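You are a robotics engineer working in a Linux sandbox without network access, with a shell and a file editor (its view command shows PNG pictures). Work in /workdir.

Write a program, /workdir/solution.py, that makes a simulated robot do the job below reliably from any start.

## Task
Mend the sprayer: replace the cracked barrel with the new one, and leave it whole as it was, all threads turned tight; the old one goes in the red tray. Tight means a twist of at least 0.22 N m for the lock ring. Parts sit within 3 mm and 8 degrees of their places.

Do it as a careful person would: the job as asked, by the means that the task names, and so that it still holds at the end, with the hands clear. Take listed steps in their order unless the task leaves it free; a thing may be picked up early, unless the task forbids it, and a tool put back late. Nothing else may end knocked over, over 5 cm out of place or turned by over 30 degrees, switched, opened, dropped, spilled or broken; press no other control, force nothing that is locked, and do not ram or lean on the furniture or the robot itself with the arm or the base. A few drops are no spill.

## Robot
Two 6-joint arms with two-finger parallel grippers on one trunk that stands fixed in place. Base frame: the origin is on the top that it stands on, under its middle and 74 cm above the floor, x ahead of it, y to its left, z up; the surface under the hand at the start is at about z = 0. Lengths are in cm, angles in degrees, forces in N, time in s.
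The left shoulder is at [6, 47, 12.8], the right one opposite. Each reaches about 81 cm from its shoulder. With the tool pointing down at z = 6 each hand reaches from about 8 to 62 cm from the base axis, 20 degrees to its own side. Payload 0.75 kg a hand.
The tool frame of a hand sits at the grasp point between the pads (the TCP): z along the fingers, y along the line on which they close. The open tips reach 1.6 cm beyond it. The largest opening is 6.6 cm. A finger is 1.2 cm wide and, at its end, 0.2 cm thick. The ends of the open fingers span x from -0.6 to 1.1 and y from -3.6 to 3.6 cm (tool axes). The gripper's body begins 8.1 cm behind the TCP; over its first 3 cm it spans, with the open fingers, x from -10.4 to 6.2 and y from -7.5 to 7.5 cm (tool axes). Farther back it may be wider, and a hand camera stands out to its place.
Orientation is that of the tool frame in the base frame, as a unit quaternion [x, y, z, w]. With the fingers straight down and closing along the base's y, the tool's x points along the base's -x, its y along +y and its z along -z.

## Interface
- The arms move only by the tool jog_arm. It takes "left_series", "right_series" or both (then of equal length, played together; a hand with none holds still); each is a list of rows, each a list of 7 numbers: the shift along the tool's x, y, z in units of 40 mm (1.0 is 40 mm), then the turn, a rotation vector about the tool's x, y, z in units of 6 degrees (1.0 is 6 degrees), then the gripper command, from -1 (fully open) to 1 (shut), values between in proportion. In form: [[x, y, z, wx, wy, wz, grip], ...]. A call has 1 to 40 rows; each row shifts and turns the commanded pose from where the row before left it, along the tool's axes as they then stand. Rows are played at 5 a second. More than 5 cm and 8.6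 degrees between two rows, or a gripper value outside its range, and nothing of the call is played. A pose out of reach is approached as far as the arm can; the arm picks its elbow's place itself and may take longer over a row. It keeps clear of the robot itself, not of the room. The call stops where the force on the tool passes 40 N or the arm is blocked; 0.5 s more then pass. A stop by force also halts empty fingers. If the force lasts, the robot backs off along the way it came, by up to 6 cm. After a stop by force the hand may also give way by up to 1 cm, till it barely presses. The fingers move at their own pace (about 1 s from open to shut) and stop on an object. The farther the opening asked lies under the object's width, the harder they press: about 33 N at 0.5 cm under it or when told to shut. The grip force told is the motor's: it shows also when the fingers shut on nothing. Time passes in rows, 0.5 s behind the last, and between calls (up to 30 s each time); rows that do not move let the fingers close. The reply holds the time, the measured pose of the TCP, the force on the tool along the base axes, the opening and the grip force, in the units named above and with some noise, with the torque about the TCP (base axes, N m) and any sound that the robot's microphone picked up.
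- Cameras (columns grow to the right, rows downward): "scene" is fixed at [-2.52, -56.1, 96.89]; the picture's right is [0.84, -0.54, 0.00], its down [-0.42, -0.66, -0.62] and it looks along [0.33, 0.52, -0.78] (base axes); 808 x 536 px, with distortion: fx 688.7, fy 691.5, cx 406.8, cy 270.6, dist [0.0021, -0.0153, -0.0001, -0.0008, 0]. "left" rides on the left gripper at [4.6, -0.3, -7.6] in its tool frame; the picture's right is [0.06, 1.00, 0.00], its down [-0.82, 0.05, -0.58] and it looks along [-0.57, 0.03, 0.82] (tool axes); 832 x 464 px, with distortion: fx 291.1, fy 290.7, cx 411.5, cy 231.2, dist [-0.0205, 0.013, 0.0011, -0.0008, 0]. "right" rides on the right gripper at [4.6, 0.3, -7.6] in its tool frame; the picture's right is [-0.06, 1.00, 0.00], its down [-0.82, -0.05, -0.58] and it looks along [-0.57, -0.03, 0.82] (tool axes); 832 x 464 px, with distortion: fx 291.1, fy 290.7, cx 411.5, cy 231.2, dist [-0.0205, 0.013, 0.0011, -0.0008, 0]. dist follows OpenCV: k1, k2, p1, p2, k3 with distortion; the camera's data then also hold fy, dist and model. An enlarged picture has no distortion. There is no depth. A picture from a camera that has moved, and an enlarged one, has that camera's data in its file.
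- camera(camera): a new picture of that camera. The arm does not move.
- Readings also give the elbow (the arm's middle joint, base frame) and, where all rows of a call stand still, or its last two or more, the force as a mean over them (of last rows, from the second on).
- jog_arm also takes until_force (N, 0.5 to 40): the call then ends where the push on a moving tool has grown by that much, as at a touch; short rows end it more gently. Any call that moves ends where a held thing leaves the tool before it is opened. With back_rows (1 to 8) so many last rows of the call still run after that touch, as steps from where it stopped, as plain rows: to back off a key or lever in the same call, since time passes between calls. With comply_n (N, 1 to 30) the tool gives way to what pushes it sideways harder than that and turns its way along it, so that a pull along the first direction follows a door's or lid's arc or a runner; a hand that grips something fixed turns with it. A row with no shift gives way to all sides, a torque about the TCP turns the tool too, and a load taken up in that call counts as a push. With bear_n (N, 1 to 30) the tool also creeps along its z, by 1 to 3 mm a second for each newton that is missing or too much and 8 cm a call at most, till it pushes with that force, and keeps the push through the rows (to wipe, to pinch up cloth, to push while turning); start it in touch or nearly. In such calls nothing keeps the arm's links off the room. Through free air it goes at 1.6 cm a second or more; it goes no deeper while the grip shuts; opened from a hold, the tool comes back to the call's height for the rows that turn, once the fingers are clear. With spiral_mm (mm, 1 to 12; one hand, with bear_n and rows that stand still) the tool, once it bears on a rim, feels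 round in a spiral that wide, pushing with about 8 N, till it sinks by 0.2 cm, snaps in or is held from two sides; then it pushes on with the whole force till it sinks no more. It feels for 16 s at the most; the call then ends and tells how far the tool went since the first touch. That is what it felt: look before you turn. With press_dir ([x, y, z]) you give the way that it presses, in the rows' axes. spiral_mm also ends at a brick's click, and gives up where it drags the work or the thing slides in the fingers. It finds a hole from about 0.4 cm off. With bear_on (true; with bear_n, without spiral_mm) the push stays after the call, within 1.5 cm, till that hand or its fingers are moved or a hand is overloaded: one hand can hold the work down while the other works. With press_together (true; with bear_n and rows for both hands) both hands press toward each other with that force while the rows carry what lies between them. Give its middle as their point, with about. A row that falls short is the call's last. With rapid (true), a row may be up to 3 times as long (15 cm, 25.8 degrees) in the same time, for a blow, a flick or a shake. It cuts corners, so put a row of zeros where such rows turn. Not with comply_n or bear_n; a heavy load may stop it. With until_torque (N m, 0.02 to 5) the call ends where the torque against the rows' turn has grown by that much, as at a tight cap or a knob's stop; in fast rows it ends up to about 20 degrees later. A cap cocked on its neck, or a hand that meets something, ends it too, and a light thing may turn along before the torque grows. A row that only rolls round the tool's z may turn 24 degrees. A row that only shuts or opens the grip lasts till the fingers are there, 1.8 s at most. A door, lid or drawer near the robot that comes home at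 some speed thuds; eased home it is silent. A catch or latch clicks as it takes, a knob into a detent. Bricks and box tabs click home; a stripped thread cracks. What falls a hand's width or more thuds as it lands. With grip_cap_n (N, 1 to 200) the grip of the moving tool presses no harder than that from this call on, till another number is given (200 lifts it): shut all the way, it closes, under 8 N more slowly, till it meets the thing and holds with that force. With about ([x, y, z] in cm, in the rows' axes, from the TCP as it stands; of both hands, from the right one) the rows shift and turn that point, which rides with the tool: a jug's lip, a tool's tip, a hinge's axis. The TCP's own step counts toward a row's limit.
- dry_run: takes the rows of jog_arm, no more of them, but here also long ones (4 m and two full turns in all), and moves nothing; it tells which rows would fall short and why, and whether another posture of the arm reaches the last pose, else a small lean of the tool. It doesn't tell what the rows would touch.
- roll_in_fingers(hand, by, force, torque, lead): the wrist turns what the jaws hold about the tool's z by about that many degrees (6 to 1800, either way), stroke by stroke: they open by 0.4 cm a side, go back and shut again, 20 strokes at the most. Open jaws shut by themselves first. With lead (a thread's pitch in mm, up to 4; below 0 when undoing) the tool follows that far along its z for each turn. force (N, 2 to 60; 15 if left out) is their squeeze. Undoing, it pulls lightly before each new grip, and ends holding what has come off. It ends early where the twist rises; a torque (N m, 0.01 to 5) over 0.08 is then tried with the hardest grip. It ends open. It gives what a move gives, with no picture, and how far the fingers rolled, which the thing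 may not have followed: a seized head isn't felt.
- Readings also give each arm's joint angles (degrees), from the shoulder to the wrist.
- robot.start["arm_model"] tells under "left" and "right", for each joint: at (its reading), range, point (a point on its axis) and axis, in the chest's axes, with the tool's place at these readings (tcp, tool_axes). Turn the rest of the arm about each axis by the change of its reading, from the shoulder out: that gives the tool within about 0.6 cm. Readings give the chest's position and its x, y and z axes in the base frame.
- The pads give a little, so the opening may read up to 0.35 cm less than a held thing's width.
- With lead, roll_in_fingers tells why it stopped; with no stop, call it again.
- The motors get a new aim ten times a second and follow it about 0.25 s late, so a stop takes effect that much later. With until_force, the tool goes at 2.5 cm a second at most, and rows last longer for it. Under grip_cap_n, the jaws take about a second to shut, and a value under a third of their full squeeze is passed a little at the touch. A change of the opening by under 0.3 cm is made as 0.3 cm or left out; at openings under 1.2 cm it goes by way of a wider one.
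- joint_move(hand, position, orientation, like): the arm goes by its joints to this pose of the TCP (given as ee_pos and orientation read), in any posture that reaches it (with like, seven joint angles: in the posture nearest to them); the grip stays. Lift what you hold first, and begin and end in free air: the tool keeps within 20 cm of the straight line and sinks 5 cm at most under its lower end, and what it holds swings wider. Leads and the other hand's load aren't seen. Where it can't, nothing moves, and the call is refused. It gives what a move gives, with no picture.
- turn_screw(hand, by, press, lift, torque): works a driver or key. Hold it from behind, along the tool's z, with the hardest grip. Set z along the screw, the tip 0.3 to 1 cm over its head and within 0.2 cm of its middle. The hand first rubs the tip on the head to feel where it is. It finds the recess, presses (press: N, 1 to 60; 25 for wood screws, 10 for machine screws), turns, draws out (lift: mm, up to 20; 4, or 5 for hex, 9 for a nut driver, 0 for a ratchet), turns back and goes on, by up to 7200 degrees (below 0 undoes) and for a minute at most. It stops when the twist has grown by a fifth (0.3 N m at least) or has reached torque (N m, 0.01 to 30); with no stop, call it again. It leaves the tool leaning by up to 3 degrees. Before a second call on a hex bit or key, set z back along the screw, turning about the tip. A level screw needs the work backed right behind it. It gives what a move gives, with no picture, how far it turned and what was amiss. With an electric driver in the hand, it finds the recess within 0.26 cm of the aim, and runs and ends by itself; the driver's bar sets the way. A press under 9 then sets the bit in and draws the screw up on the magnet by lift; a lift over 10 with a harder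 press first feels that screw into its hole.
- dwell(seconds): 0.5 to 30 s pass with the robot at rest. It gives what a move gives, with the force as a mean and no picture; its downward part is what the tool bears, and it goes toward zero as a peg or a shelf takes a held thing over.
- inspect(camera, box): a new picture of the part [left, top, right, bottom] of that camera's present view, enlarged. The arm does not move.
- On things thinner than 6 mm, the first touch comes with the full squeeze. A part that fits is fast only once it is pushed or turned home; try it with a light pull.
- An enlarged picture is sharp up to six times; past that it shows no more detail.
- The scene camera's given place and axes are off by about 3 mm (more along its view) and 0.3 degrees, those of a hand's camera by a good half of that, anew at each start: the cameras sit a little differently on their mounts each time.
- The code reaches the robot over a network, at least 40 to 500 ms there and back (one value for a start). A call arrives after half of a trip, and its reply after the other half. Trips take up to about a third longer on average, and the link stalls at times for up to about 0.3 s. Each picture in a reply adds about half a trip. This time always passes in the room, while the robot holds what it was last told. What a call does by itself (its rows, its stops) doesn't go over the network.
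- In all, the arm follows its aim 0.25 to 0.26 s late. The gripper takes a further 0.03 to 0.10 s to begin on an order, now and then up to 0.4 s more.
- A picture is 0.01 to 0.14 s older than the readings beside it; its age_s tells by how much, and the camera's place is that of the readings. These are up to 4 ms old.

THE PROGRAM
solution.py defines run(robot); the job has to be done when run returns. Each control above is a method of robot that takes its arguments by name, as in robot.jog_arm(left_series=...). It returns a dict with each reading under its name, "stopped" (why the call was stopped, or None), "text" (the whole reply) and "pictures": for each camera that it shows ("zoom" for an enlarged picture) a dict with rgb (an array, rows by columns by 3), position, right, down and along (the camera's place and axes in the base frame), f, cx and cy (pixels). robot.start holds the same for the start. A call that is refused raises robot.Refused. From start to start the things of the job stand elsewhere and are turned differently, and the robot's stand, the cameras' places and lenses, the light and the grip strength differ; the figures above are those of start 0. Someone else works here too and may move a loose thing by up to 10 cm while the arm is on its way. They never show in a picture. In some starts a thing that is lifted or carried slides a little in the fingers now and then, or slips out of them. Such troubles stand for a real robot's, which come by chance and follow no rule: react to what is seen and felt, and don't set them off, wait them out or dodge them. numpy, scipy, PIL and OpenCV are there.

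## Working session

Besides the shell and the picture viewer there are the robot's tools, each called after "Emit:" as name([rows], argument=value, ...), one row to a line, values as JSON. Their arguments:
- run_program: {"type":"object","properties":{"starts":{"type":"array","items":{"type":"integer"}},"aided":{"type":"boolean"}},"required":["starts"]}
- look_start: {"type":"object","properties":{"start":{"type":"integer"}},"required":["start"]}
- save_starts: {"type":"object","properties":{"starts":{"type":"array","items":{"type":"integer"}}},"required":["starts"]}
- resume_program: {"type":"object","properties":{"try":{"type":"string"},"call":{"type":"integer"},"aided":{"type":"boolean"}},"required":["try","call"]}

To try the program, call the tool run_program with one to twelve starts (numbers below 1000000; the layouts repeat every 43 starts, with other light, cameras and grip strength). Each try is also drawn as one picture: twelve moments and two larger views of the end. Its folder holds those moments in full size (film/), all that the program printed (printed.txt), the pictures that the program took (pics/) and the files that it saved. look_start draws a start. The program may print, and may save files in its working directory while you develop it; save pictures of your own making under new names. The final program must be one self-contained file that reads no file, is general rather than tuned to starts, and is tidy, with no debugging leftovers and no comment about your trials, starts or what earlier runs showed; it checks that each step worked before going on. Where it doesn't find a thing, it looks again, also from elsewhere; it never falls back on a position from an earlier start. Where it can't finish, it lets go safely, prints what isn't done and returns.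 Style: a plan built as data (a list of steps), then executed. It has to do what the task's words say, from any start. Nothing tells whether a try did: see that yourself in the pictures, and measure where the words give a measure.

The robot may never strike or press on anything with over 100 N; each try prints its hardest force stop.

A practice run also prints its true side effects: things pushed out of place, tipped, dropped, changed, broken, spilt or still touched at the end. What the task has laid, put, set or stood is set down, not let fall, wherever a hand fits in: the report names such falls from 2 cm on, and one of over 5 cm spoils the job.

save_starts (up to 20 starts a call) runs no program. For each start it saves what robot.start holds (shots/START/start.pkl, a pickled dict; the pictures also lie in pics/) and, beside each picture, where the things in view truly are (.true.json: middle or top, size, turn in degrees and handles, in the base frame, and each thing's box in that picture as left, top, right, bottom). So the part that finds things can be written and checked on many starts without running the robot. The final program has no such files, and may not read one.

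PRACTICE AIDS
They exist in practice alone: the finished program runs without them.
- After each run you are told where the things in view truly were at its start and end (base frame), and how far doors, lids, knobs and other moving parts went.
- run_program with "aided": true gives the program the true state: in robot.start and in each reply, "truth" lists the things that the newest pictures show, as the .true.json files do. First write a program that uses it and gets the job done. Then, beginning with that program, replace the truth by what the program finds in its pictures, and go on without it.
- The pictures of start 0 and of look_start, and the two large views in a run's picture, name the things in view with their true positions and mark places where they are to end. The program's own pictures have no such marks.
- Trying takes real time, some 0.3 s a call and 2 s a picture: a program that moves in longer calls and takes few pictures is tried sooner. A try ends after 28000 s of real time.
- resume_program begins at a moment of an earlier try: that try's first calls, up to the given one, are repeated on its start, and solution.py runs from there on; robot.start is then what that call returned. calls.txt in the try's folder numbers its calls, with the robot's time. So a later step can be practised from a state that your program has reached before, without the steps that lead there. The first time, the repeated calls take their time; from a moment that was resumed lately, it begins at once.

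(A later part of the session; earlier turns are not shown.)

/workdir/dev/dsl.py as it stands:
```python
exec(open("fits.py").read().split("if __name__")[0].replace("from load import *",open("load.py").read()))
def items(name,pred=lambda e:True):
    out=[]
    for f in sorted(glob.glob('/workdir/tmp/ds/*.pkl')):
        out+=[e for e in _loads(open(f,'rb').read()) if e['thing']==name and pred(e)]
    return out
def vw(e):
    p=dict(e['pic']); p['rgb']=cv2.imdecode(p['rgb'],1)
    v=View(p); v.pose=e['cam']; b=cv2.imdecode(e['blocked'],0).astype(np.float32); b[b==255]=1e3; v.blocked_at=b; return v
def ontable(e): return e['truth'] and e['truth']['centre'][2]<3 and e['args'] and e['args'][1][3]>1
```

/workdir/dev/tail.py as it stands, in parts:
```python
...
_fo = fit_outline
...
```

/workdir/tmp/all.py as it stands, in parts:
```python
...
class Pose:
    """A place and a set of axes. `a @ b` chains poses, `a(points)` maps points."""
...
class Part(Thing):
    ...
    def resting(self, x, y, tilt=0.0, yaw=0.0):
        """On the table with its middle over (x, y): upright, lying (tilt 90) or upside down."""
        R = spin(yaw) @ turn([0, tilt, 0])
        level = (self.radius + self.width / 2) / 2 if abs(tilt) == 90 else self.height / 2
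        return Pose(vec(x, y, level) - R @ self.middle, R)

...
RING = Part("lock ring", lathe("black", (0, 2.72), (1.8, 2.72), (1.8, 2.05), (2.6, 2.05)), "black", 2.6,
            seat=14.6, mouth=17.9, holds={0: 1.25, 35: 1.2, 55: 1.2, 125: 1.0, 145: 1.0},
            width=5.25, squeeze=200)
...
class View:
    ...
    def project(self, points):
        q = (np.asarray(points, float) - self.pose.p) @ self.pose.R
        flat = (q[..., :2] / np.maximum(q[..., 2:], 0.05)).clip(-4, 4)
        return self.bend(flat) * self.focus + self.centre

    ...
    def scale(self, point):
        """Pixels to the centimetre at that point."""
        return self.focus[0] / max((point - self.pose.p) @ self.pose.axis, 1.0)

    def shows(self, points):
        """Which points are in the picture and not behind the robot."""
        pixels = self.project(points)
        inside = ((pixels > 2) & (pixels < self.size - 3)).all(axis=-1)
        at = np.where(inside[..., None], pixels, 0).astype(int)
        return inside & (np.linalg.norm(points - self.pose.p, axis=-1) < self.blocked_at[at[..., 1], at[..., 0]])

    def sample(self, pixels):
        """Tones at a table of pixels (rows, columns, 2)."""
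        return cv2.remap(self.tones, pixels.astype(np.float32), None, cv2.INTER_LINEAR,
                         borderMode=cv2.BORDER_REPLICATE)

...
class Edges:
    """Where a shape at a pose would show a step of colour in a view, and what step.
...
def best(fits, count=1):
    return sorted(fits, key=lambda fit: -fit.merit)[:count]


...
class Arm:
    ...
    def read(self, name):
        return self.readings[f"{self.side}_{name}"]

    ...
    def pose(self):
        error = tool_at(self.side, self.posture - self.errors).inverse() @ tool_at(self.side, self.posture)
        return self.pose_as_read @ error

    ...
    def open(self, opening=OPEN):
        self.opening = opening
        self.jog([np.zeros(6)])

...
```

View /workdir/tmp/a.png

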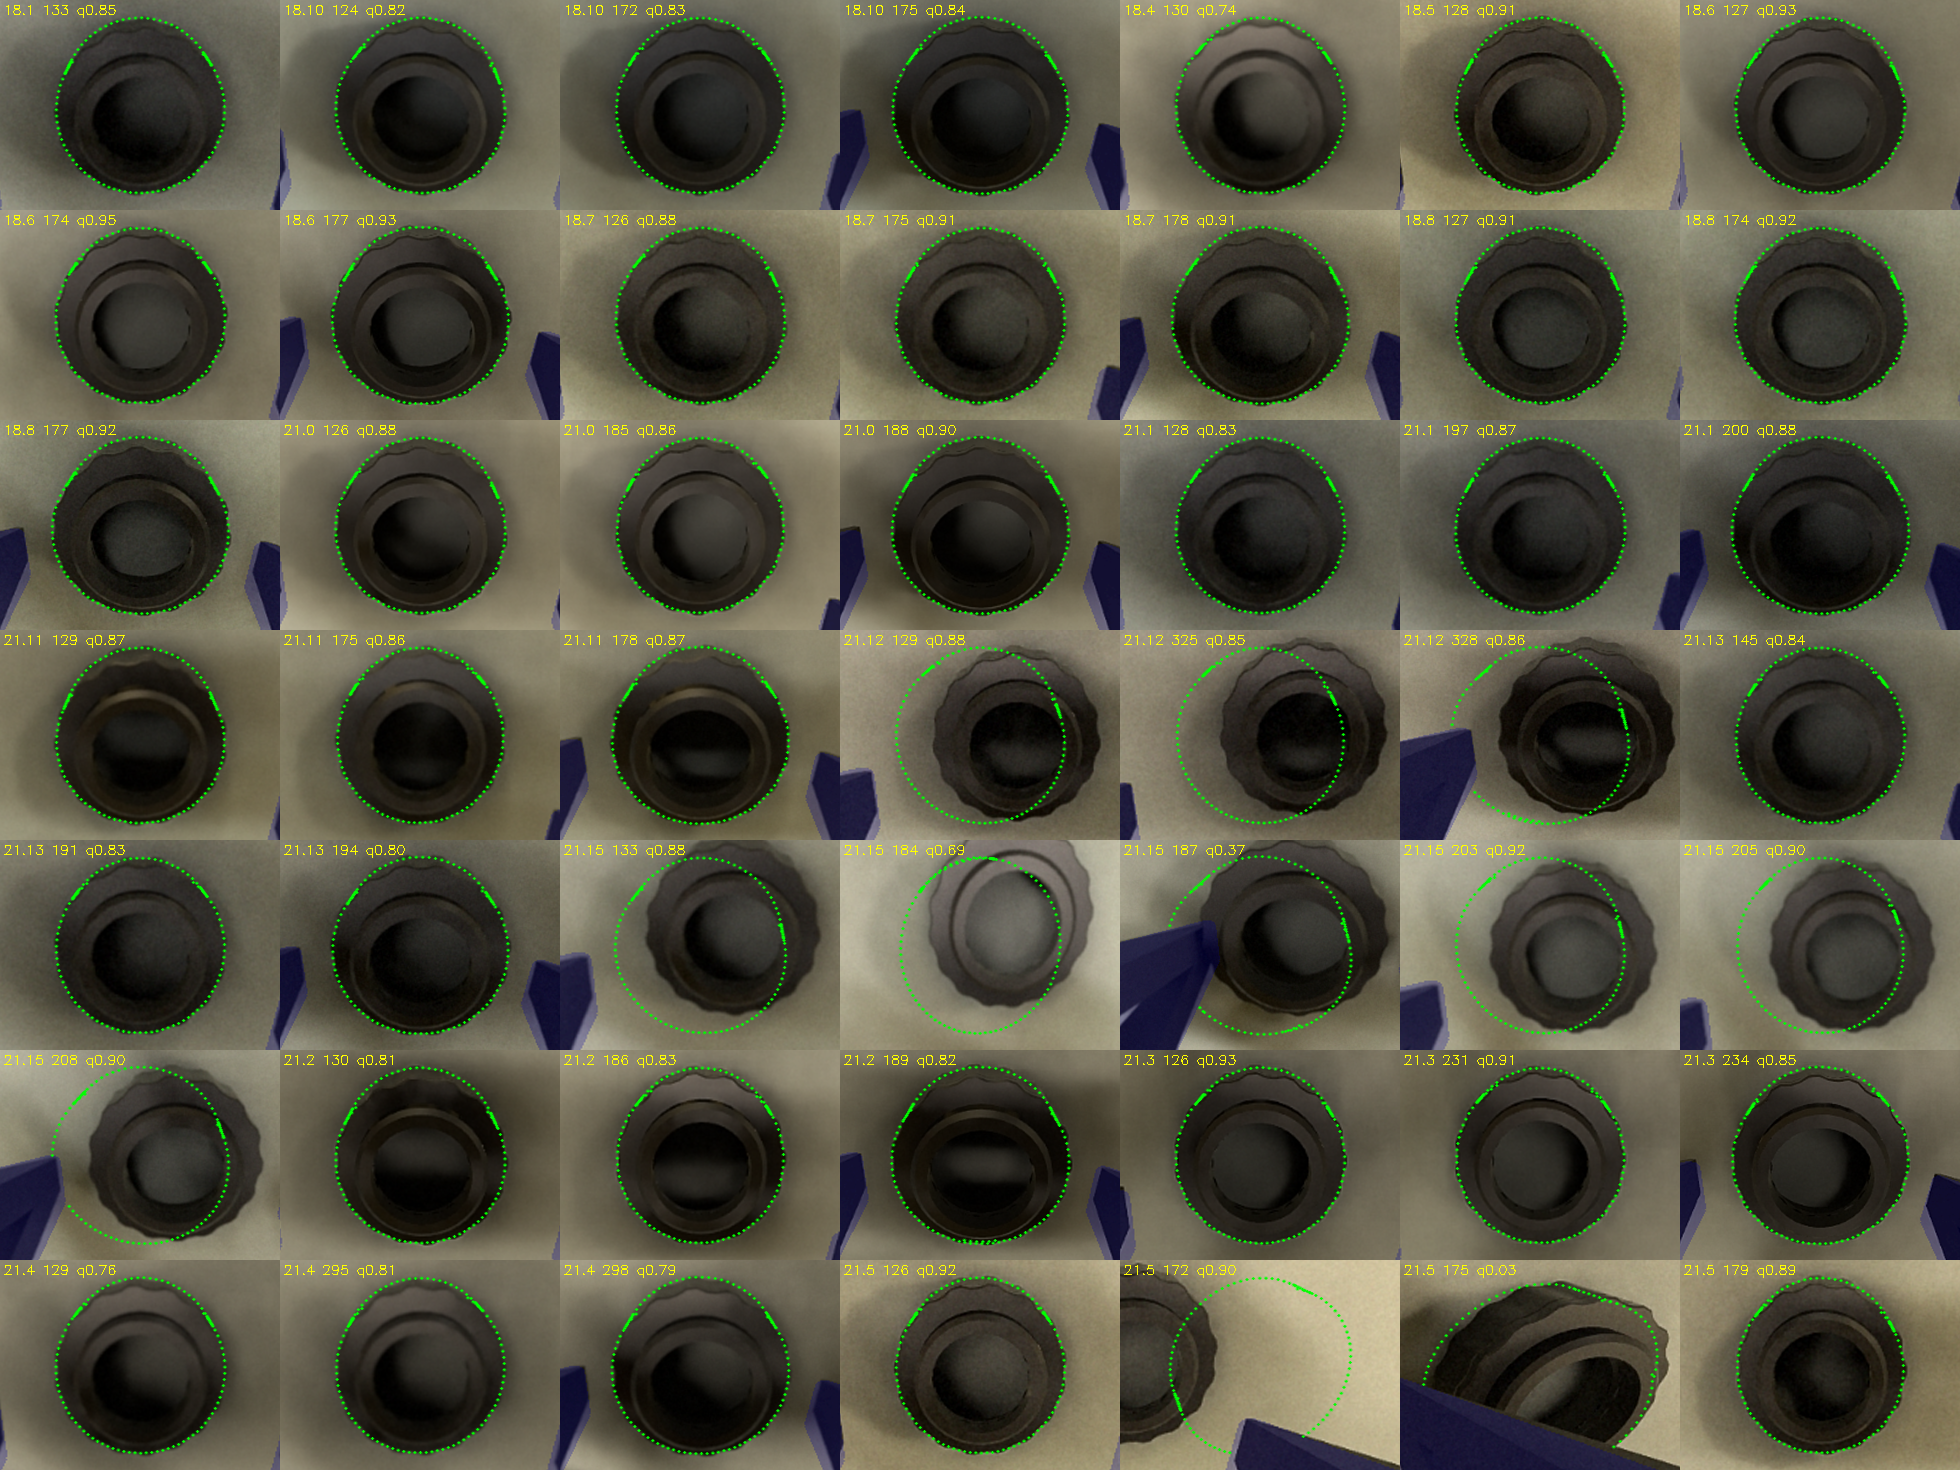

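View /workdir/tmp/b.png

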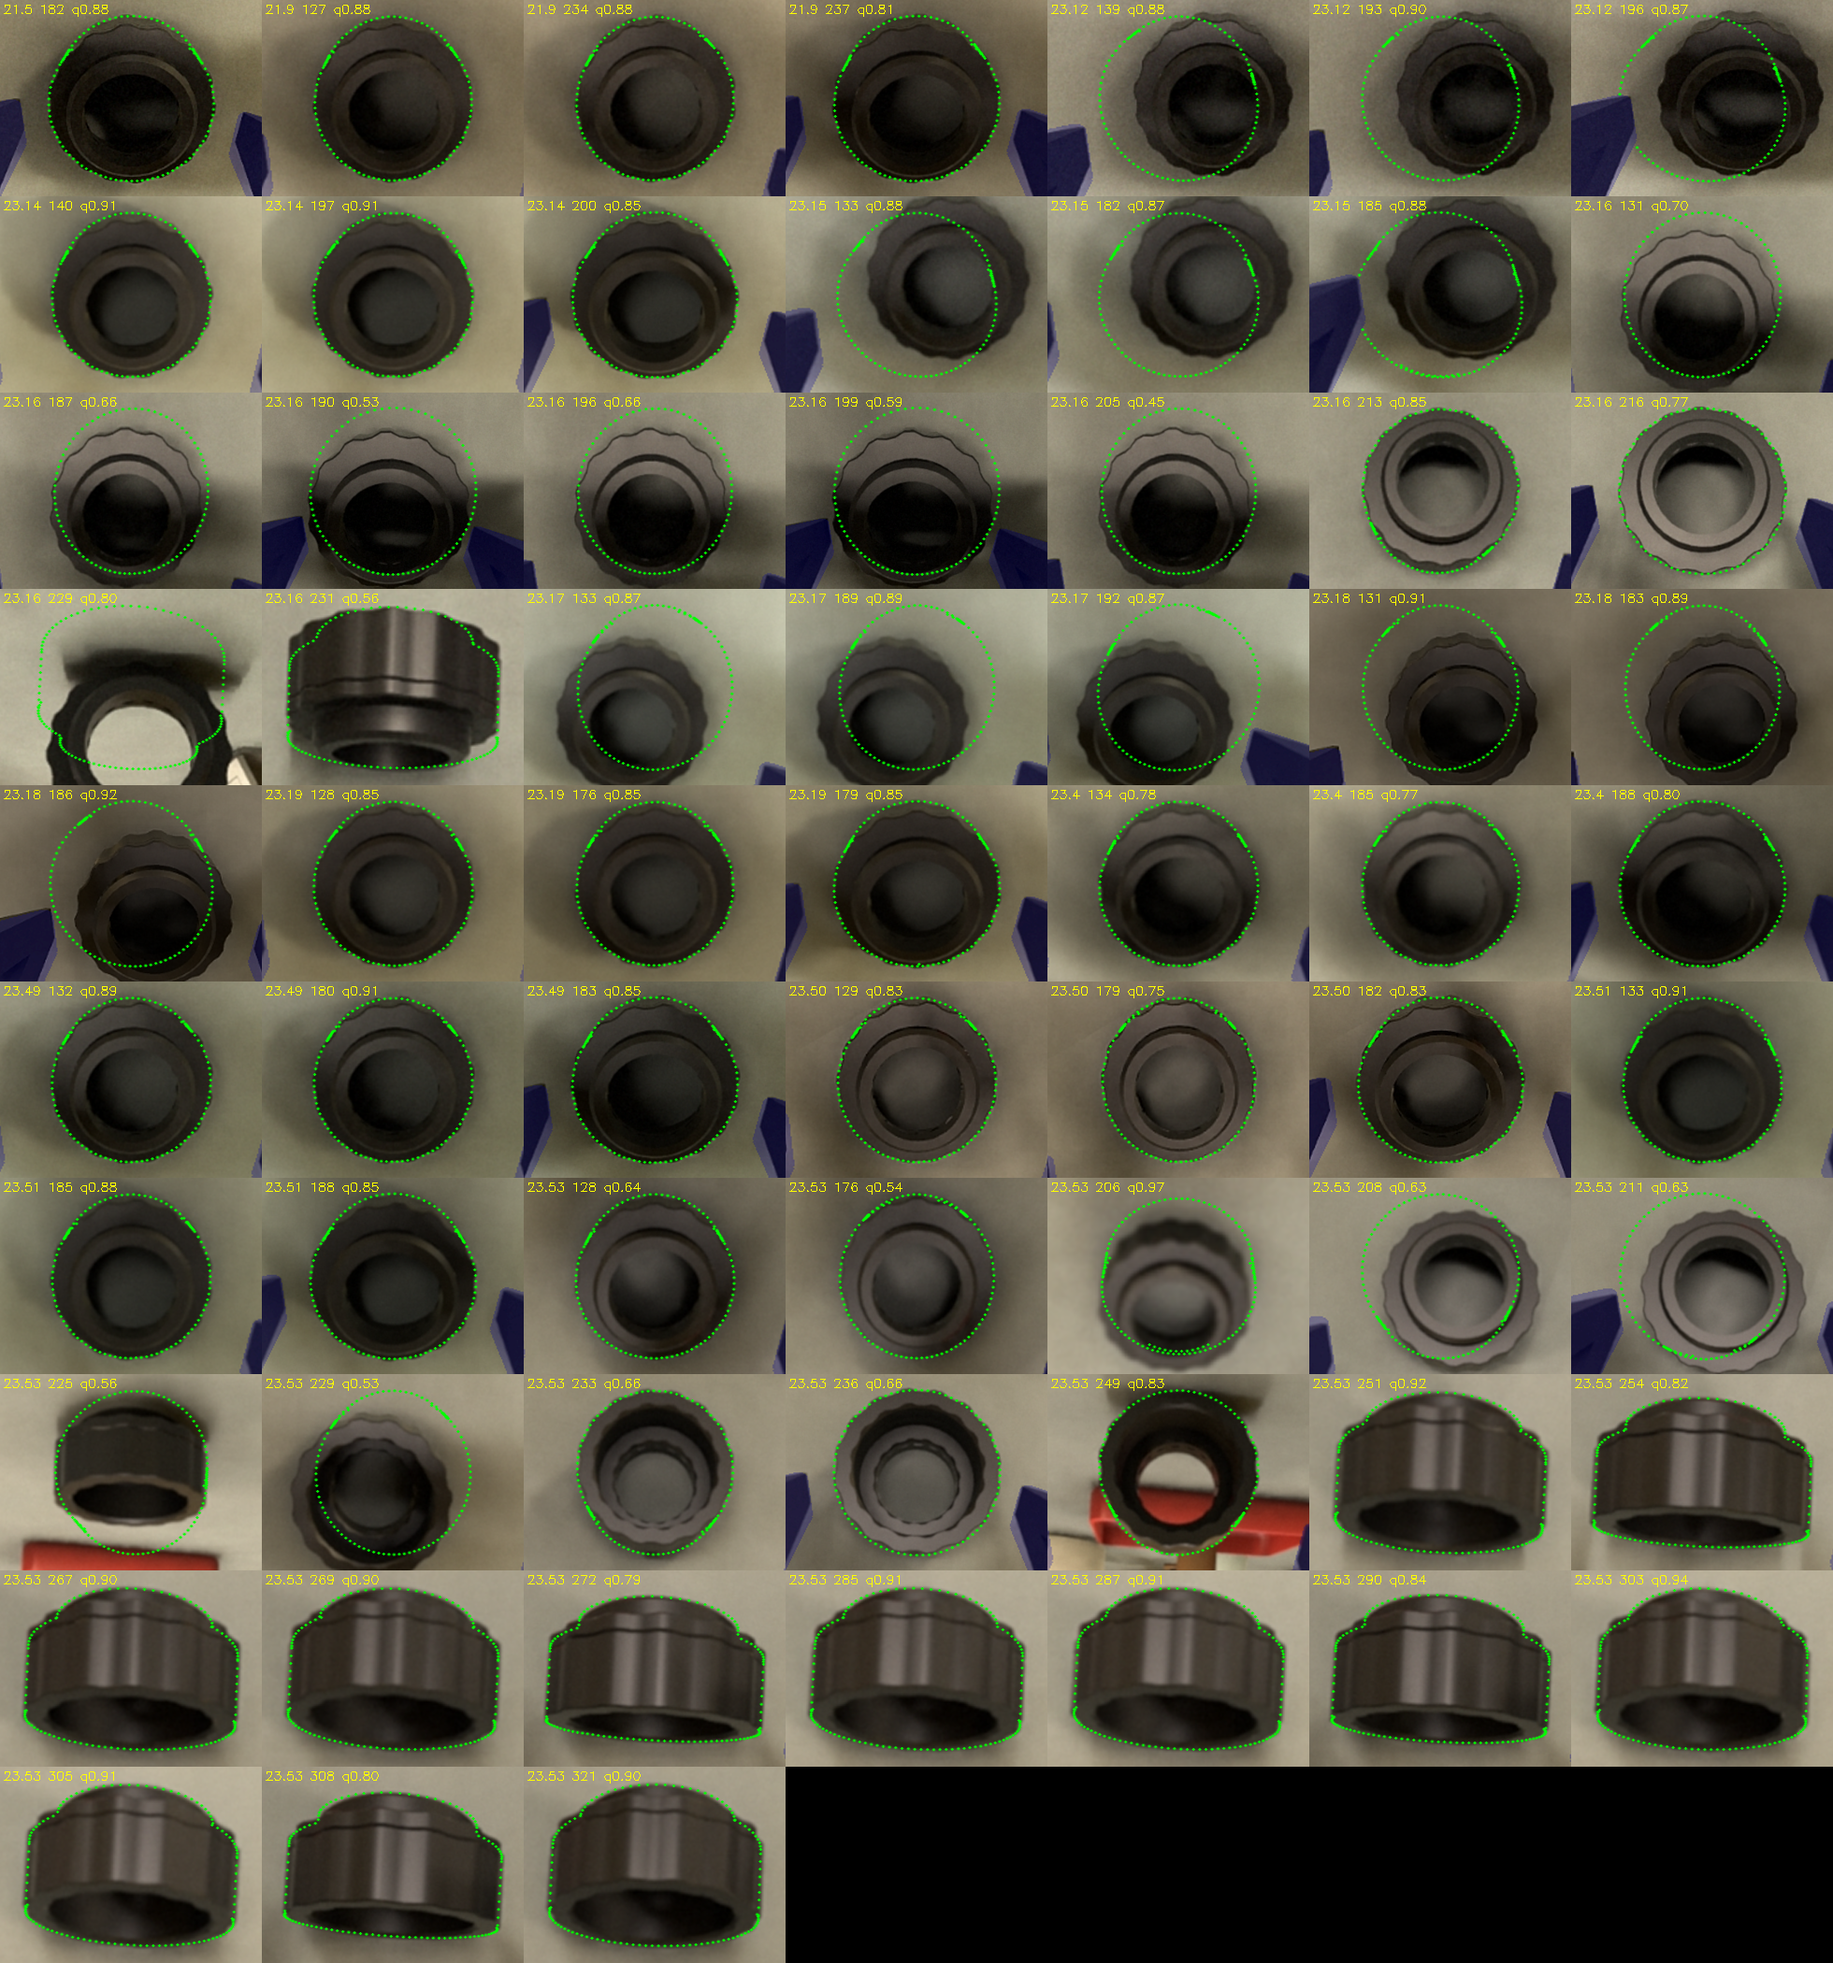

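```bash
cd /workdir/dev; sed -n '/STEP 9/,$p' ../runs/023_start53/trace.txt | cut -c1-190 | grep -v "settle\|bear\|open L\|shut L" | sed -n 1,110p
```

```text
174  305.2  === STEP 9 put on the lock ring real 471 s
174  305.2  look_for lock ring
174  305.2  bring lock ring
174  305.2  pick_up L lock ring <[16.06 27.01  0.1 ] y-60 t0.0> <[0.15 0.   2.05] y180 t180.0>
175  308.5   travel L <[16.13 26.88  9.15] y120 t180.0> off [ 0.08 -0.54  0.55] 1.0 q [-63. -19. 135.  -1.  63.  -3.]
176  308.5    hunt lock ring q0.79 s0.53 <[ 41.16 -13.21   2.73] y11 t90.2> 0.6s
176  308.5   locate lock ring q0.79 s0.53 [ 39.88 -13.46   2.72] y10.7 t90.2 TRUE [16.0, 27.7, 1.3] y-69 t0
176  308.5   TROUBLE the lock ring isn't where it was
176  308.5  PRINT put on the lock ring: the lock ring isn't where it was
176  308.5  recover
178  312.1  === STEP 9 put on the lock ring real 482 s
178  312.1  look_for lock ring
178  312.1  bring lock ring
178  312.1   let_go_of_sprayer
179  313.8    open R [5.00] None [21.46  1.07  9.09] w5.03 F[-1.8 -1.   0.2] tw-0.01 q6 -149.4
180  315.9   pick_up R lock ring <[ 41.16 -13.21   2.73] y11 t90.2> <[-0.57  0.    1.78] y180 t125.0>
181  318.7    travel L <[29. 47. 33.] y180 t180.0> off [-0.23  0.13 -0.25] 1.0 q [  1. -21.  92.  -1. 110.   1.]
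182  323.7    travel R <[ 35.45 -14.33   9.01] y11 t144.8> off [ 0.05 -0.48  0.87] 1.4 q [  59.    7.  115.  -42.   40. -103.]
183  323.7     hunt lock ring q1.00 s0.22 <[29.61  3.01  2.69] y-83 t90.6> 0.7s
183  323.7    locate lock ring q1.00 s0.22 [29.44  4.3   2.67] y-82.6 t90.6 TRUE [16.0, 27.7, 1.3] y-69 t0
183  323.7    TROUBLE the lock ring isn't where it was
183  323.7  PRINT put on the lock ring: the lock ring isn't where it was
183  323.7  recover
185  326.1   open R [] None [ 35.47 -14.8    9.8 ] w6.60 F[0.4 1.  4.2] tw-0.07 q6 -102.6
186  328.1   find sprayer
187  334.1    travel R <[ 29. -47.  33.] y180 t180.0> off [ 0.01 -0.29 -0.47] 1.6 q [ -2. -21.  92.   1. 109.  -2.]
188  337.1    travel L <[13.91 19.92 27.  ] y106 t180.0> off [0.34 0.01 0.04] 0.8 q [-74. -14.  97.   1.  97.   0.]
189  337.1    locate sprayer q0.96 s1.00 [17.5   8.31  7.89] y-64.2 t0.5 TRUE [17.7, 9.0, 7.9] y-64 t0
189  337.1    errors L [ 0.15 -0.37 -0.31 -3.87 -0.92  0.51]
189  337.1  === STEP 9 put on the lock ring real 497 s
189  337.1  look_for lock ring
190  340.6   travel L <[29. 47. 33.] y180 t180.0> off [ 0.12 -0.08 -0.88] 1.4 q [  0. -21.  93.  -0. 109.   0.]
191  340.6   work place <[17.42  8.29  0.  ] y-64 t0.0> back 49.00160212507293
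191  340.6   take_handle <[17.42  8.29  0.  ] y-64 t0.0>
192  345.9    travel R <[24.29 -5.94 11.17] y-64 t105.0> off [ 0.51 -0.16  0.3 ] 1.3 q [  41.   19.  118.   90.   68. -136.]
193  345.9    locate sprayer q0.77 s0.80 [17.8   9.03  7.98] y-64.8 t0.1 TRUE [17.7, 9.0, 7.9] y-64 t0
193  345.9    errors R [-0.09  0.09  0.12 -1.38  1.56 -1.65]
196  351.3    shut R [200] None [21.75  1.09  9.39] w1.52 F[-4.6 -7.5  2.9] tw-0.04 q6 -137.0
196  351.3   slide <[17.42  8.29  0.  ] y-64 t0.0>
198  355.6   travel L <[14.07 19.85 27.  ] y107 t180.0> off [0.23 0.14 0.31] 1.0 q [-74. -14.  97.   1.  97.  -0.]
198  355.6   stand_afresh
199  356.8    open R [5.00] None [21.49  0.2   9.27] w5.03 F[ 5.1  6.6 -4.8] tw-0.03 q6 -138.3
200  356.8    locate sprayer q0.93 s1.00 [17.28  7.49  7.94] y-62.9 t0.2 TRUE [17.5, 8.3, 7.9] y-63 t0
200  356.8    errors L [ 0.15 -0.36 -0.28 -3.89 -1.01  0.5 ]
201  358.6    shut R [200] None [21.45  0.15  9.25] w1.60 F[ 4.9  6.  -0.5] tw-0.06 q6 -138.3
202  360.4   travel L <[17.27  7.4  21.99] y108 t180.0> off [ 0.    0.29 -0.39] 0.8 q [-74.  10.  79.   0.  91.  -2.]
203  360.4   locate sprayer q0.91 s0.91 [17.07  7.36  7.78] y-63.9 t0.1 TRUE [17.5, 8.3, 7.9] y-63 t0
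203  360.4   spot lock ring None q0.34 h14.74 t1; q0.41 h15.74 t1; q0.43 h15.68 t4; q0.24 h17.58 t3; TRUE [16.0, 27.7, 1.3] y-69 t0
203  360.4   find lock ring
204  360.4     hunt lock ring q0.98 s0.59 <[16.2  26.96  2.47] y-180 t179.1> 0.7s
204  360.4    locate lock ring q0.98 s0.59 [16.22 26.97  1.17] y-179.9 t179.1 TRUE [16.0, 27.7, 1.3] y-69 t0
205  364.5    travel L <[10.76 37.66 21.  ] y117 t180.0> off [-0.08 -0.64 -0.06] 1.3 q [-64. -50. 132.  -0.  97.  -1.]
206  364.5    locate lock ring q0.97 s1.00 [16.33 26.85  0.31] y-179.8 t178.5 TRUE [16.0, 27.7, 1.3] y-69 t0
206  364.5  bring lock ring
206  364.5   pick_up L lock ring <[16.33 26.85  1.61] y15 t180.0> <[-0.58  0.    0.43] y0 t35.0>
207  370.4    travel L <[11.89 25.65  6.91] y15 t145.0> off [ 0.03  0.03 -0.05] 0.6 q [-102.   -6.  138.   33.   70.   45.]
208  370.4    locate lock ring q0.63 s1.00 [15.66 26.85  0.53] y15.2 t178.5 TRUE [16.0, 27.7, 1.3] y-69 t0
211  373.4    locate lock ring q0.63 s1.00 [15.63 26.86  0.55] y15.1 t179.9 TRUE [16.0, 27.7, 1.3] y-69 t0
215  379.6   park L
216  386.3    travel L <[30.   39.87  7.25] y90 t125.0> off [-0.06 -0.45  0.29] 1.6 q [ 21.   3. 140. -54.  75. 144.]
217  386.3    hold q0.82 s0.82 /10 foot [ 0.87 -0.03  0.22] axis [-41.01  -0.19  40.02] mid [29.91 38.45  6.98] TRUE [29.6, 39.8, 6.7] y1 t93 h 6.78
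217  386.3    set_down L <[30.   40.3   2.67] y-90 t90.0>
223  396.7      hunt lock ring q0.98 s0.35 <[30.84 46.04  2.15] y96 t88.7> 0.7s
223  396.7     locate lock ring q0.98 s0.35 [30.68 47.33  2.18] y95.5 t88.7 TRUE [30.5, 46.6, 1.3] y-19 t180
223  396.7   pick_up L lock ring <[30.84 46.04  2.15] y97 t88.7> <[-0.58 -0.    1.77] y0 t145.0>
224  401.2    travel L <[29.95 53.38  6.92] y97 t126.3> off [0.44 0.27 0.66] 1.6 q [ 45.  10. 127. -40.  84. 149.]
225  401.2     hunt lock ring q0.75 s1.00 <[30.88 45.96  0.11] y-0 t0.8> 0.6s
225  401.2    locate lock ring q0.75 s1.00 [30.87 45.97  1.41] y-0.0 t0.8 TRUE [30.5, 46.6, 1.3] y-19 t180
225  401.2    TROUBLE the lock ring isn't where it was
225  401.2  PRINT put on the lock ring: the lock ring isn't where it was
225  401.2  recover
227  404.9  === STEP 9 put on the lock ring real 595 s
227  404.9  look_for lock ring
227  404.9  bring lock ring
227  404.9  pick_up L lock ring <[30.87 45.97  0.11] y-0 t0.0> <[0.15 0.   2.05] y180 t180.0>
228  408.9   travel L <[31.02 45.97  9.16] y180 t180.0> off [0.15 0.42 0.16] 1.0 q [ -2. -13. 131.   1.  63.  -3.]
229  408.9    hunt lock ring q0.71 s1.00 <[31.17 45.87  2.62] y180 t179.7> 0.5s
229  408.9   locate lock ring q0.71 s1.00 [31.18 45.87  1.32] y180.0 t179.7 TRUE [30.5, 46.6, 1.3] y-19 t180
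229  408.9   TROUBLE the lock ring isn't where it was
229  408.9  PRINT put on the lock ring: the lock ring isn't where it was
229  408.9  recover
231  412.4  === STEP 9 put on the lock ring real 606 s
231  412.4  look_for lock ring
231  412.4  bring lock ring
231  412.4   pick_up L lock ring <[31.18 45.87  2.62] y180 t180.0> <[-0.58  0.    0.43] y0 t35.0>
232  415.8    travel L <[35.77 45.87  7.93] y180 t145.0> off [ 0.14 -0.07  0.49] 1.0 q [ -2.  18. 101.  -1.  95.  -2.]
233  415.8    locate lock ring q0.66 s1.00 [31.06 45.83  1.28] y180.0 t178.7 TRUE [30.5, 46.6, 1.3] y-19 t180
236  419.1    locate lock ring q0.66 s1.00 [31.06 45.86  1.35] y180.0 t179.9 TRUE [30.5, 46.6, 1.3] y-19 t180
240  425.1   park L
241  430.2    travel L <[30.   39.87  7.25] y90 t125.0> off [ 0.56 -0.03  0.83] 1.6 q [ 21.   1. 139. -53.  74. 143.]
242  430.2    hold q0.92 s0.76 /1 foot [ 0.92 -0.04  0.18] axis [-34.13   0.04  46.03] mid [30.54 38.93  7.25] TRUE [30.3, 39.8, 7.2] y173 t88 h 7.31
242  430.2    set_down L <[30.   40.3   2.67] y-90 t90.0>
249  443.2     locate lock ring q0.83 s1.00 [30.17 39.03  2.76] y-89.1 t89.6 TRUE [29.9, 39.7, 2.8] y-179 t90
249  443.2   pick_up L lock ring <[30.15 40.33  2.75] y-89 t89.6> <[-0.57 -0.    0.42] y180 t55.0>
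250  450.7    travel L <[30.09 43.97  9.03] y-89 t144.6> off [0.23 0.26 0.24] 0.6 q [ 20.  -9. 135. -36.  70. -53.]
251  450.7    locate lock ring q0.92 s1.00 [30.19 39.18  2.63] y-89.2 t89.2 TRUE [29.9, 39.7, 2.8] y-179 t90
254  453.9    locate lock ring q0.82 s1.00 [30.14 39.16  2.68] y-88.8 t89.0 TRUE [29.9, 39.7, 2.8] y-179 t90
258  460.0   park L
259  461.9    travel L <[30.44 39.76  7.24] y-120 t145.0> off [0.16 0.18 0.39] 0.8 q [  5.   1. 127. -29.  75. -42.]
260  461.9    hold q0.74 s0.74 /10 foot [-0.74  0.11  0.33] axis [45.95  0.03 34.23] mid [30.08 39.23  6.9 ] TRUE [29.8, 39.9, 7.2] y154 t91 h 7.02
260  461.9    set_down L <[30.65 40.13  2.67] y-120 t90.0>
267  474.7     locate lock ring q0.90 s1.00 [30.29 38.92  2.55] y-119.8 t89.5 TRUE [30.0, 39.5, 2.8] y151 t90
267  474.7   pick_up L lock ring <[30.93 40.05  2.53] y-120 t89.5> <[-0.57 -0.    0.42] y180 t55.0>
268  477.3    travel L <[32.74 43.22  8.81] y-120 t144.5> off [ 0.04 -0.03  0.09] 0.2 q [ 11.   5. 120. -27.  81. -39.]
269  477.3    locate lock ring q0.90 s1.00 [30.29 38.9   2.56] y-119.7 t89.5 TRUE [30.0, 39.5, 2.8] y151 t90
272  480.5    locate lock ring q0.79 s1.00 [30.26 38.93  2.68] y-119.7 t89.1 TRUE [30.0, 39.5, 2.8] y151 t90
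276  486.1   park L
277  487.0    travel L <[30.44 39.76  7.24] y-120 t145.0> off [0.24 0.02 0.31] 0.5 q [  5.   2. 127. -29.  75. -41.]
278  487.0    hold q0.79 s0.72 /10 foot [-0.91  0.09  0.5 ] axis [45.49  0.03 34.85] mid [30.19 39.1   6.57] TRUE [29.9, 39.8, 6.9] y154 t91 h 6.70
278  487.0    set_down L <[30.65 40.13  2.67] y-120 t90.0>
```

```bash
cd /workdir/dev; cat > r2.py <<'E'
exec(open('dsl.py').read())
I=items('lock ring',ontable)
# reference poses: multi-start with the height held
REF={}
for e in I:
    t=e['truth']; c=np.array(t['centre'])
    if t.get('tilt',0) not in (0,180): continue
    v=vw(e)
    if not v.shows(c[None])[0] or e['n'] in (223,) and e['run']=='23.53': continue
    fs=[_fo(v,RING.shape,RING.resting(c[0]+dx,c[1]+dy,t.get('tilt',0)),c,(2,.12,.5,.1),1.0,e['others']) for dx in(-1,0,1) for dy in (-1,0,1)]
    f=best(fs)[0]; REF[e['run'],e['n']]=(f.pose.p,f.pose.R)
    E=Edges(v,RING.shape,f.pose,e['others']); sc=v.scale(c); w=max(1.5,.12*sc)
    d=(v.sample((E.pixels+w*E.normals)[:,None])-v.sample((E.pixels-w*E.normals)[:,None]))[:,0]*np.sign(-E.change[:,:1])
    if e['args'][2]==1.5 or f.quality<.75: print(e['run'],e['n'],'q%.2f'%f.quality,f.pose(RING.middle)-c,'med',np.median(d,0),'weak',np.median(d[np.argsort(-d[:,0])[:len(d)//4]],0))
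pickle.dump(REF,open('../tmp/ref.pkl','wb'))
E
python3 r2.py
```

```text
18.1 133 q0.85 [ 0.22  0.36 -0.09] med [-0.21  0.03  0.  ] weak [-0.15  0.02 -0.  ]
18.10 124 q0.83 [ 0.6  -0.7   0.17] med [-0.2   0.03 -0.  ] weak [-0.14  0.02  0.02]
18.4 130 q0.74 [ 0.14 -0.49 -0.05] med [-0.16  0.02  0.02] weak [-0.09  0.02  0.03]
18.5 128 q0.90 [-0.13  0.34 -0.07] med [-0.26  0.04 -0.02] weak [-0.17  0.01 -0.02]
18.6 127 q0.90 [ 0.13 -0.2   0.18] med [-0.28  0.04  0.01] weak [-0.15  0.03 -0.02]
18.7 126 q0.88 [ 0.17  0.31 -0.11] med [-0.2   0.04  0.  ] weak [-0.17  0.02  0.01]
18.8 127 q0.90 [-0.07 -0.5   0.01] med [-0.28  0.03 -0.  ] weak [-0.17  0.01 -0.03]
21.0 126 q0.87 [ 0.16 -0.07  0.  ] med [-0.2   0.03 -0.  ] weak [-0.14  0.02  0.02]
21.1 128 q0.82 [ 0.28  0.31 -0.11] med [-0.19  0.03  0.  ] weak [-0.14  0.02  0.01]
21.11 129 q0.85 [ 0.27  0.32 -0.23] med [-0.34  0.06 -0.05] weak [-0.16  0.02 -0.04]
21.12 129 q0.86 [-0.11  1.15 -0.2 ] med [-0.22  0.03 -0.01] weak [-0.15  0.01 -0.01]
21.13 145 q0.84 [-0.5   0.57 -0.2 ] med [-0.2   0.03  0.  ] weak [-0.13  0.02  0.  ]
21.15 133 q0.87 [-1.09  0.48 -0.25] med [-0.22  0.03 -0.  ] weak [-0.16  0.01 -0.02]
21.15 184 q0.72 [-1.28  0.42 -0.19] med [-0.15  0.03  0.03] weak [-0.07  0.04  0.03]
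21.15 203 q0.91 [-0.9   0.49 -0.24] med [-0.24  0.04  0.01] weak [-0.17  0.01 -0.02]
21.2 130 q0.81 [-0.1   0.26 -0.01] med [-0.26  0.06 -0.04] weak [-0.13  0.01 -0.04]
21.3 126 q0.91 [ 0.44 -0.18 -0.02] med [-0.25  0.03  0.02] weak [-0.15  0.02  0.  ]
21.4 129 q0.76 [-0.01 -0.53 -0.03] med [-0.16  0.02  0.01] weak [-0.1   0.02  0.03]
21.5 126 q0.93 [-0.15  0.3  -0.08] med [-0.25  0.04 -0.02] weak [-0.18  0.02 -0.02]
21.5 172 q0.21 [ 2.16 -2.22  0.01] med [-0.02 -0.    0.  ] weak [0. 0. 0.]
21.9 127 q0.87 [-0.13  0.3  -0.04] med [-0.22  0.04 -0.01] weak [-0.15  0.02 -0.01]
23.12 139 q0.89 [-0.16  1.15 -0.25] med [-0.22  0.04 -0.  ] weak [-0.16  0.02  0.  ]
23.14 140 q0.91 [-0.52 -0.09  0.07] med [-0.27  0.04  0.02] weak [-0.16  0.01 -0.03]
23.15 133 q0.88 [-1.11  0.52 -0.28] med [-0.21  0.03  0.01] weak [-0.17  0.02 -0.01]
23.16 131 q0.66 [ 0.49 -0.12  0.08] med [-0.13  0.03  0.02] weak [-0.04  0.03  0.03]
23.16 196 q0.75 [ 0.52 -0.12  0.12] med [-0.15  0.03  0.03] weak [-0.03  0.02  0.03]
23.17 133 q0.89 [ 1.33 -0.13  0.01] med [-0.25  0.04  0.01] weak [-0.15  0.02 -0.01]
23.18 131 q0.92 [1.13 0.28 0.08] med [-0.23  0.04 -0.01] weak [-0.16  0.02 -0.04]
23.19 128 q0.85 [ 0.25 -0.05  0.02] med [-0.24  0.04  0.01] weak [-0.15  0.02 -0.01]
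23.4 134 q0.80 [ 0.02 -0.51 -0.02] med [-0.18  0.03  0.  ] weak [-0.13  0.02  0.03]
23.49 132 q0.85 [ 0.02 -0.49  0.1 ] med [-0.25  0.04  0.01] weak [-0.13  0.03  0.02]
23.50 129 q0.83 [0.34 0.17 0.04] med [-0.18  0.03  0.03] weak [-0.12  0.03  0.04]
23.50 179 q0.74 [0.36 0.18 0.02] med [-0.14  0.03  0.03] weak [-0.09  0.03  0.05]
23.51 133 q0.91 [-0.04 -0.19 -0.05] med [-0.28  0.04 -0.  ] weak [-0.14  0.01 -0.03]
23.53 128 q0.64 [ 0.06 -0.7   0.07] med [-0.12  0.03  0.  ] weak [-0.07  0.03  0.03]
23.53 176 q0.48 [ 0.03 -0.68  0.06] med [-0.09  0.03  0.03] weak [-0.04  0.03  0.04]
23.53 208 q0.63 [-0.34 -0.85  0.01] med [-0.14  0.03  0.03] weak [0.01 0.03 0.04]
23.53 211 q0.63 [-0.37 -0.84  0.04] med [-0.13  0.03  0.04] weak [0.   0.03 0.05]
23.53 225 q0.74 [ 0.37 -0.75 -0.12] med [-0.34  0.02 -0.03] weak [-0.12 -0.01  0.01]
23.53 229 q0.72 [ 0.67 -0.73  0.02] med [-0.16  0.03  0.02] weak [-0.1   0.02  0.04]
23.53 233 q0.66 [ 0.57 -0.77 -0.01] med [-0.14  0.03  0.02] weak [-0.06  0.03  0.03]
23.53 236 q0.67 [ 0.56 -0.74  0.04] med [-0.17  0.02  0.04] weak [-0.01  0.02  0.07]
```

```bash
cd /workdir/dev; cat > r3.py <<'E'
exec(open('dsl.py').read())
I={(e['run'],e['n']):e for e in items('lock ring',ontable)}
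REF=pickle.load(open('../tmp/ref.pkl','rb'))
ims=[];L=[]
for key,circles in [(('23.16',216),0),(('23.53',211),0),(('23.53',176),0),(('23.53',206),0),(('23.53',236),1),(('23.53',229),1)]:
    e=I[key]; v=vw(e); P=Pose(*REF[key])
    im=v.rgb[:,:,::-1].copy(); im=(255*(im/im[...].max())**.6).astype(np.uint8)
    a=np.radians(np.arange(0,360,12)); C=[(1.5,2.6),(1.95,2.6),(2.05,1.8),(2.62,1.8),(2.65,0)] if not circles else [(2.65,0),(2.1,0),(2.1,1.6),(1.55,1.6),(1.5,2.6)]
    px=[v.project(P(np.c_[r*np.cos(a),r*np.sin(a),z+0*a])) for r,z in C]; A=np.vstack(px)
    mid=(A.min(0)+A.max(0))/2; k=600/(np.ptp(A,axis=0).max()*1.1); M=np.array([[k,0,330-k*mid[0]],[0,k,330-k*mid[1]]]); im=cv2.warpAffine(im,M,(660,660),flags=cv2.INTER_CUBIC)
    for p,col in zip(px,[(0,255,0),(0,0,255),(255,255,0),(0,255,255),(255,0,255)]):
        for u in p@M[:,:2].T+M[:,2]: cv2.circle(im,(int(u[0]*8),int(u[1]*8)),14,col,-1,cv2.LINE_AA,3)
    ims.append(im)
cv2.imwrite('../tmp/a.png',np.vstack([np.hstack(ims[:3]),np.hstack(ims[3:])]))
E
python3 r3.py
```

```text
(no output)
```

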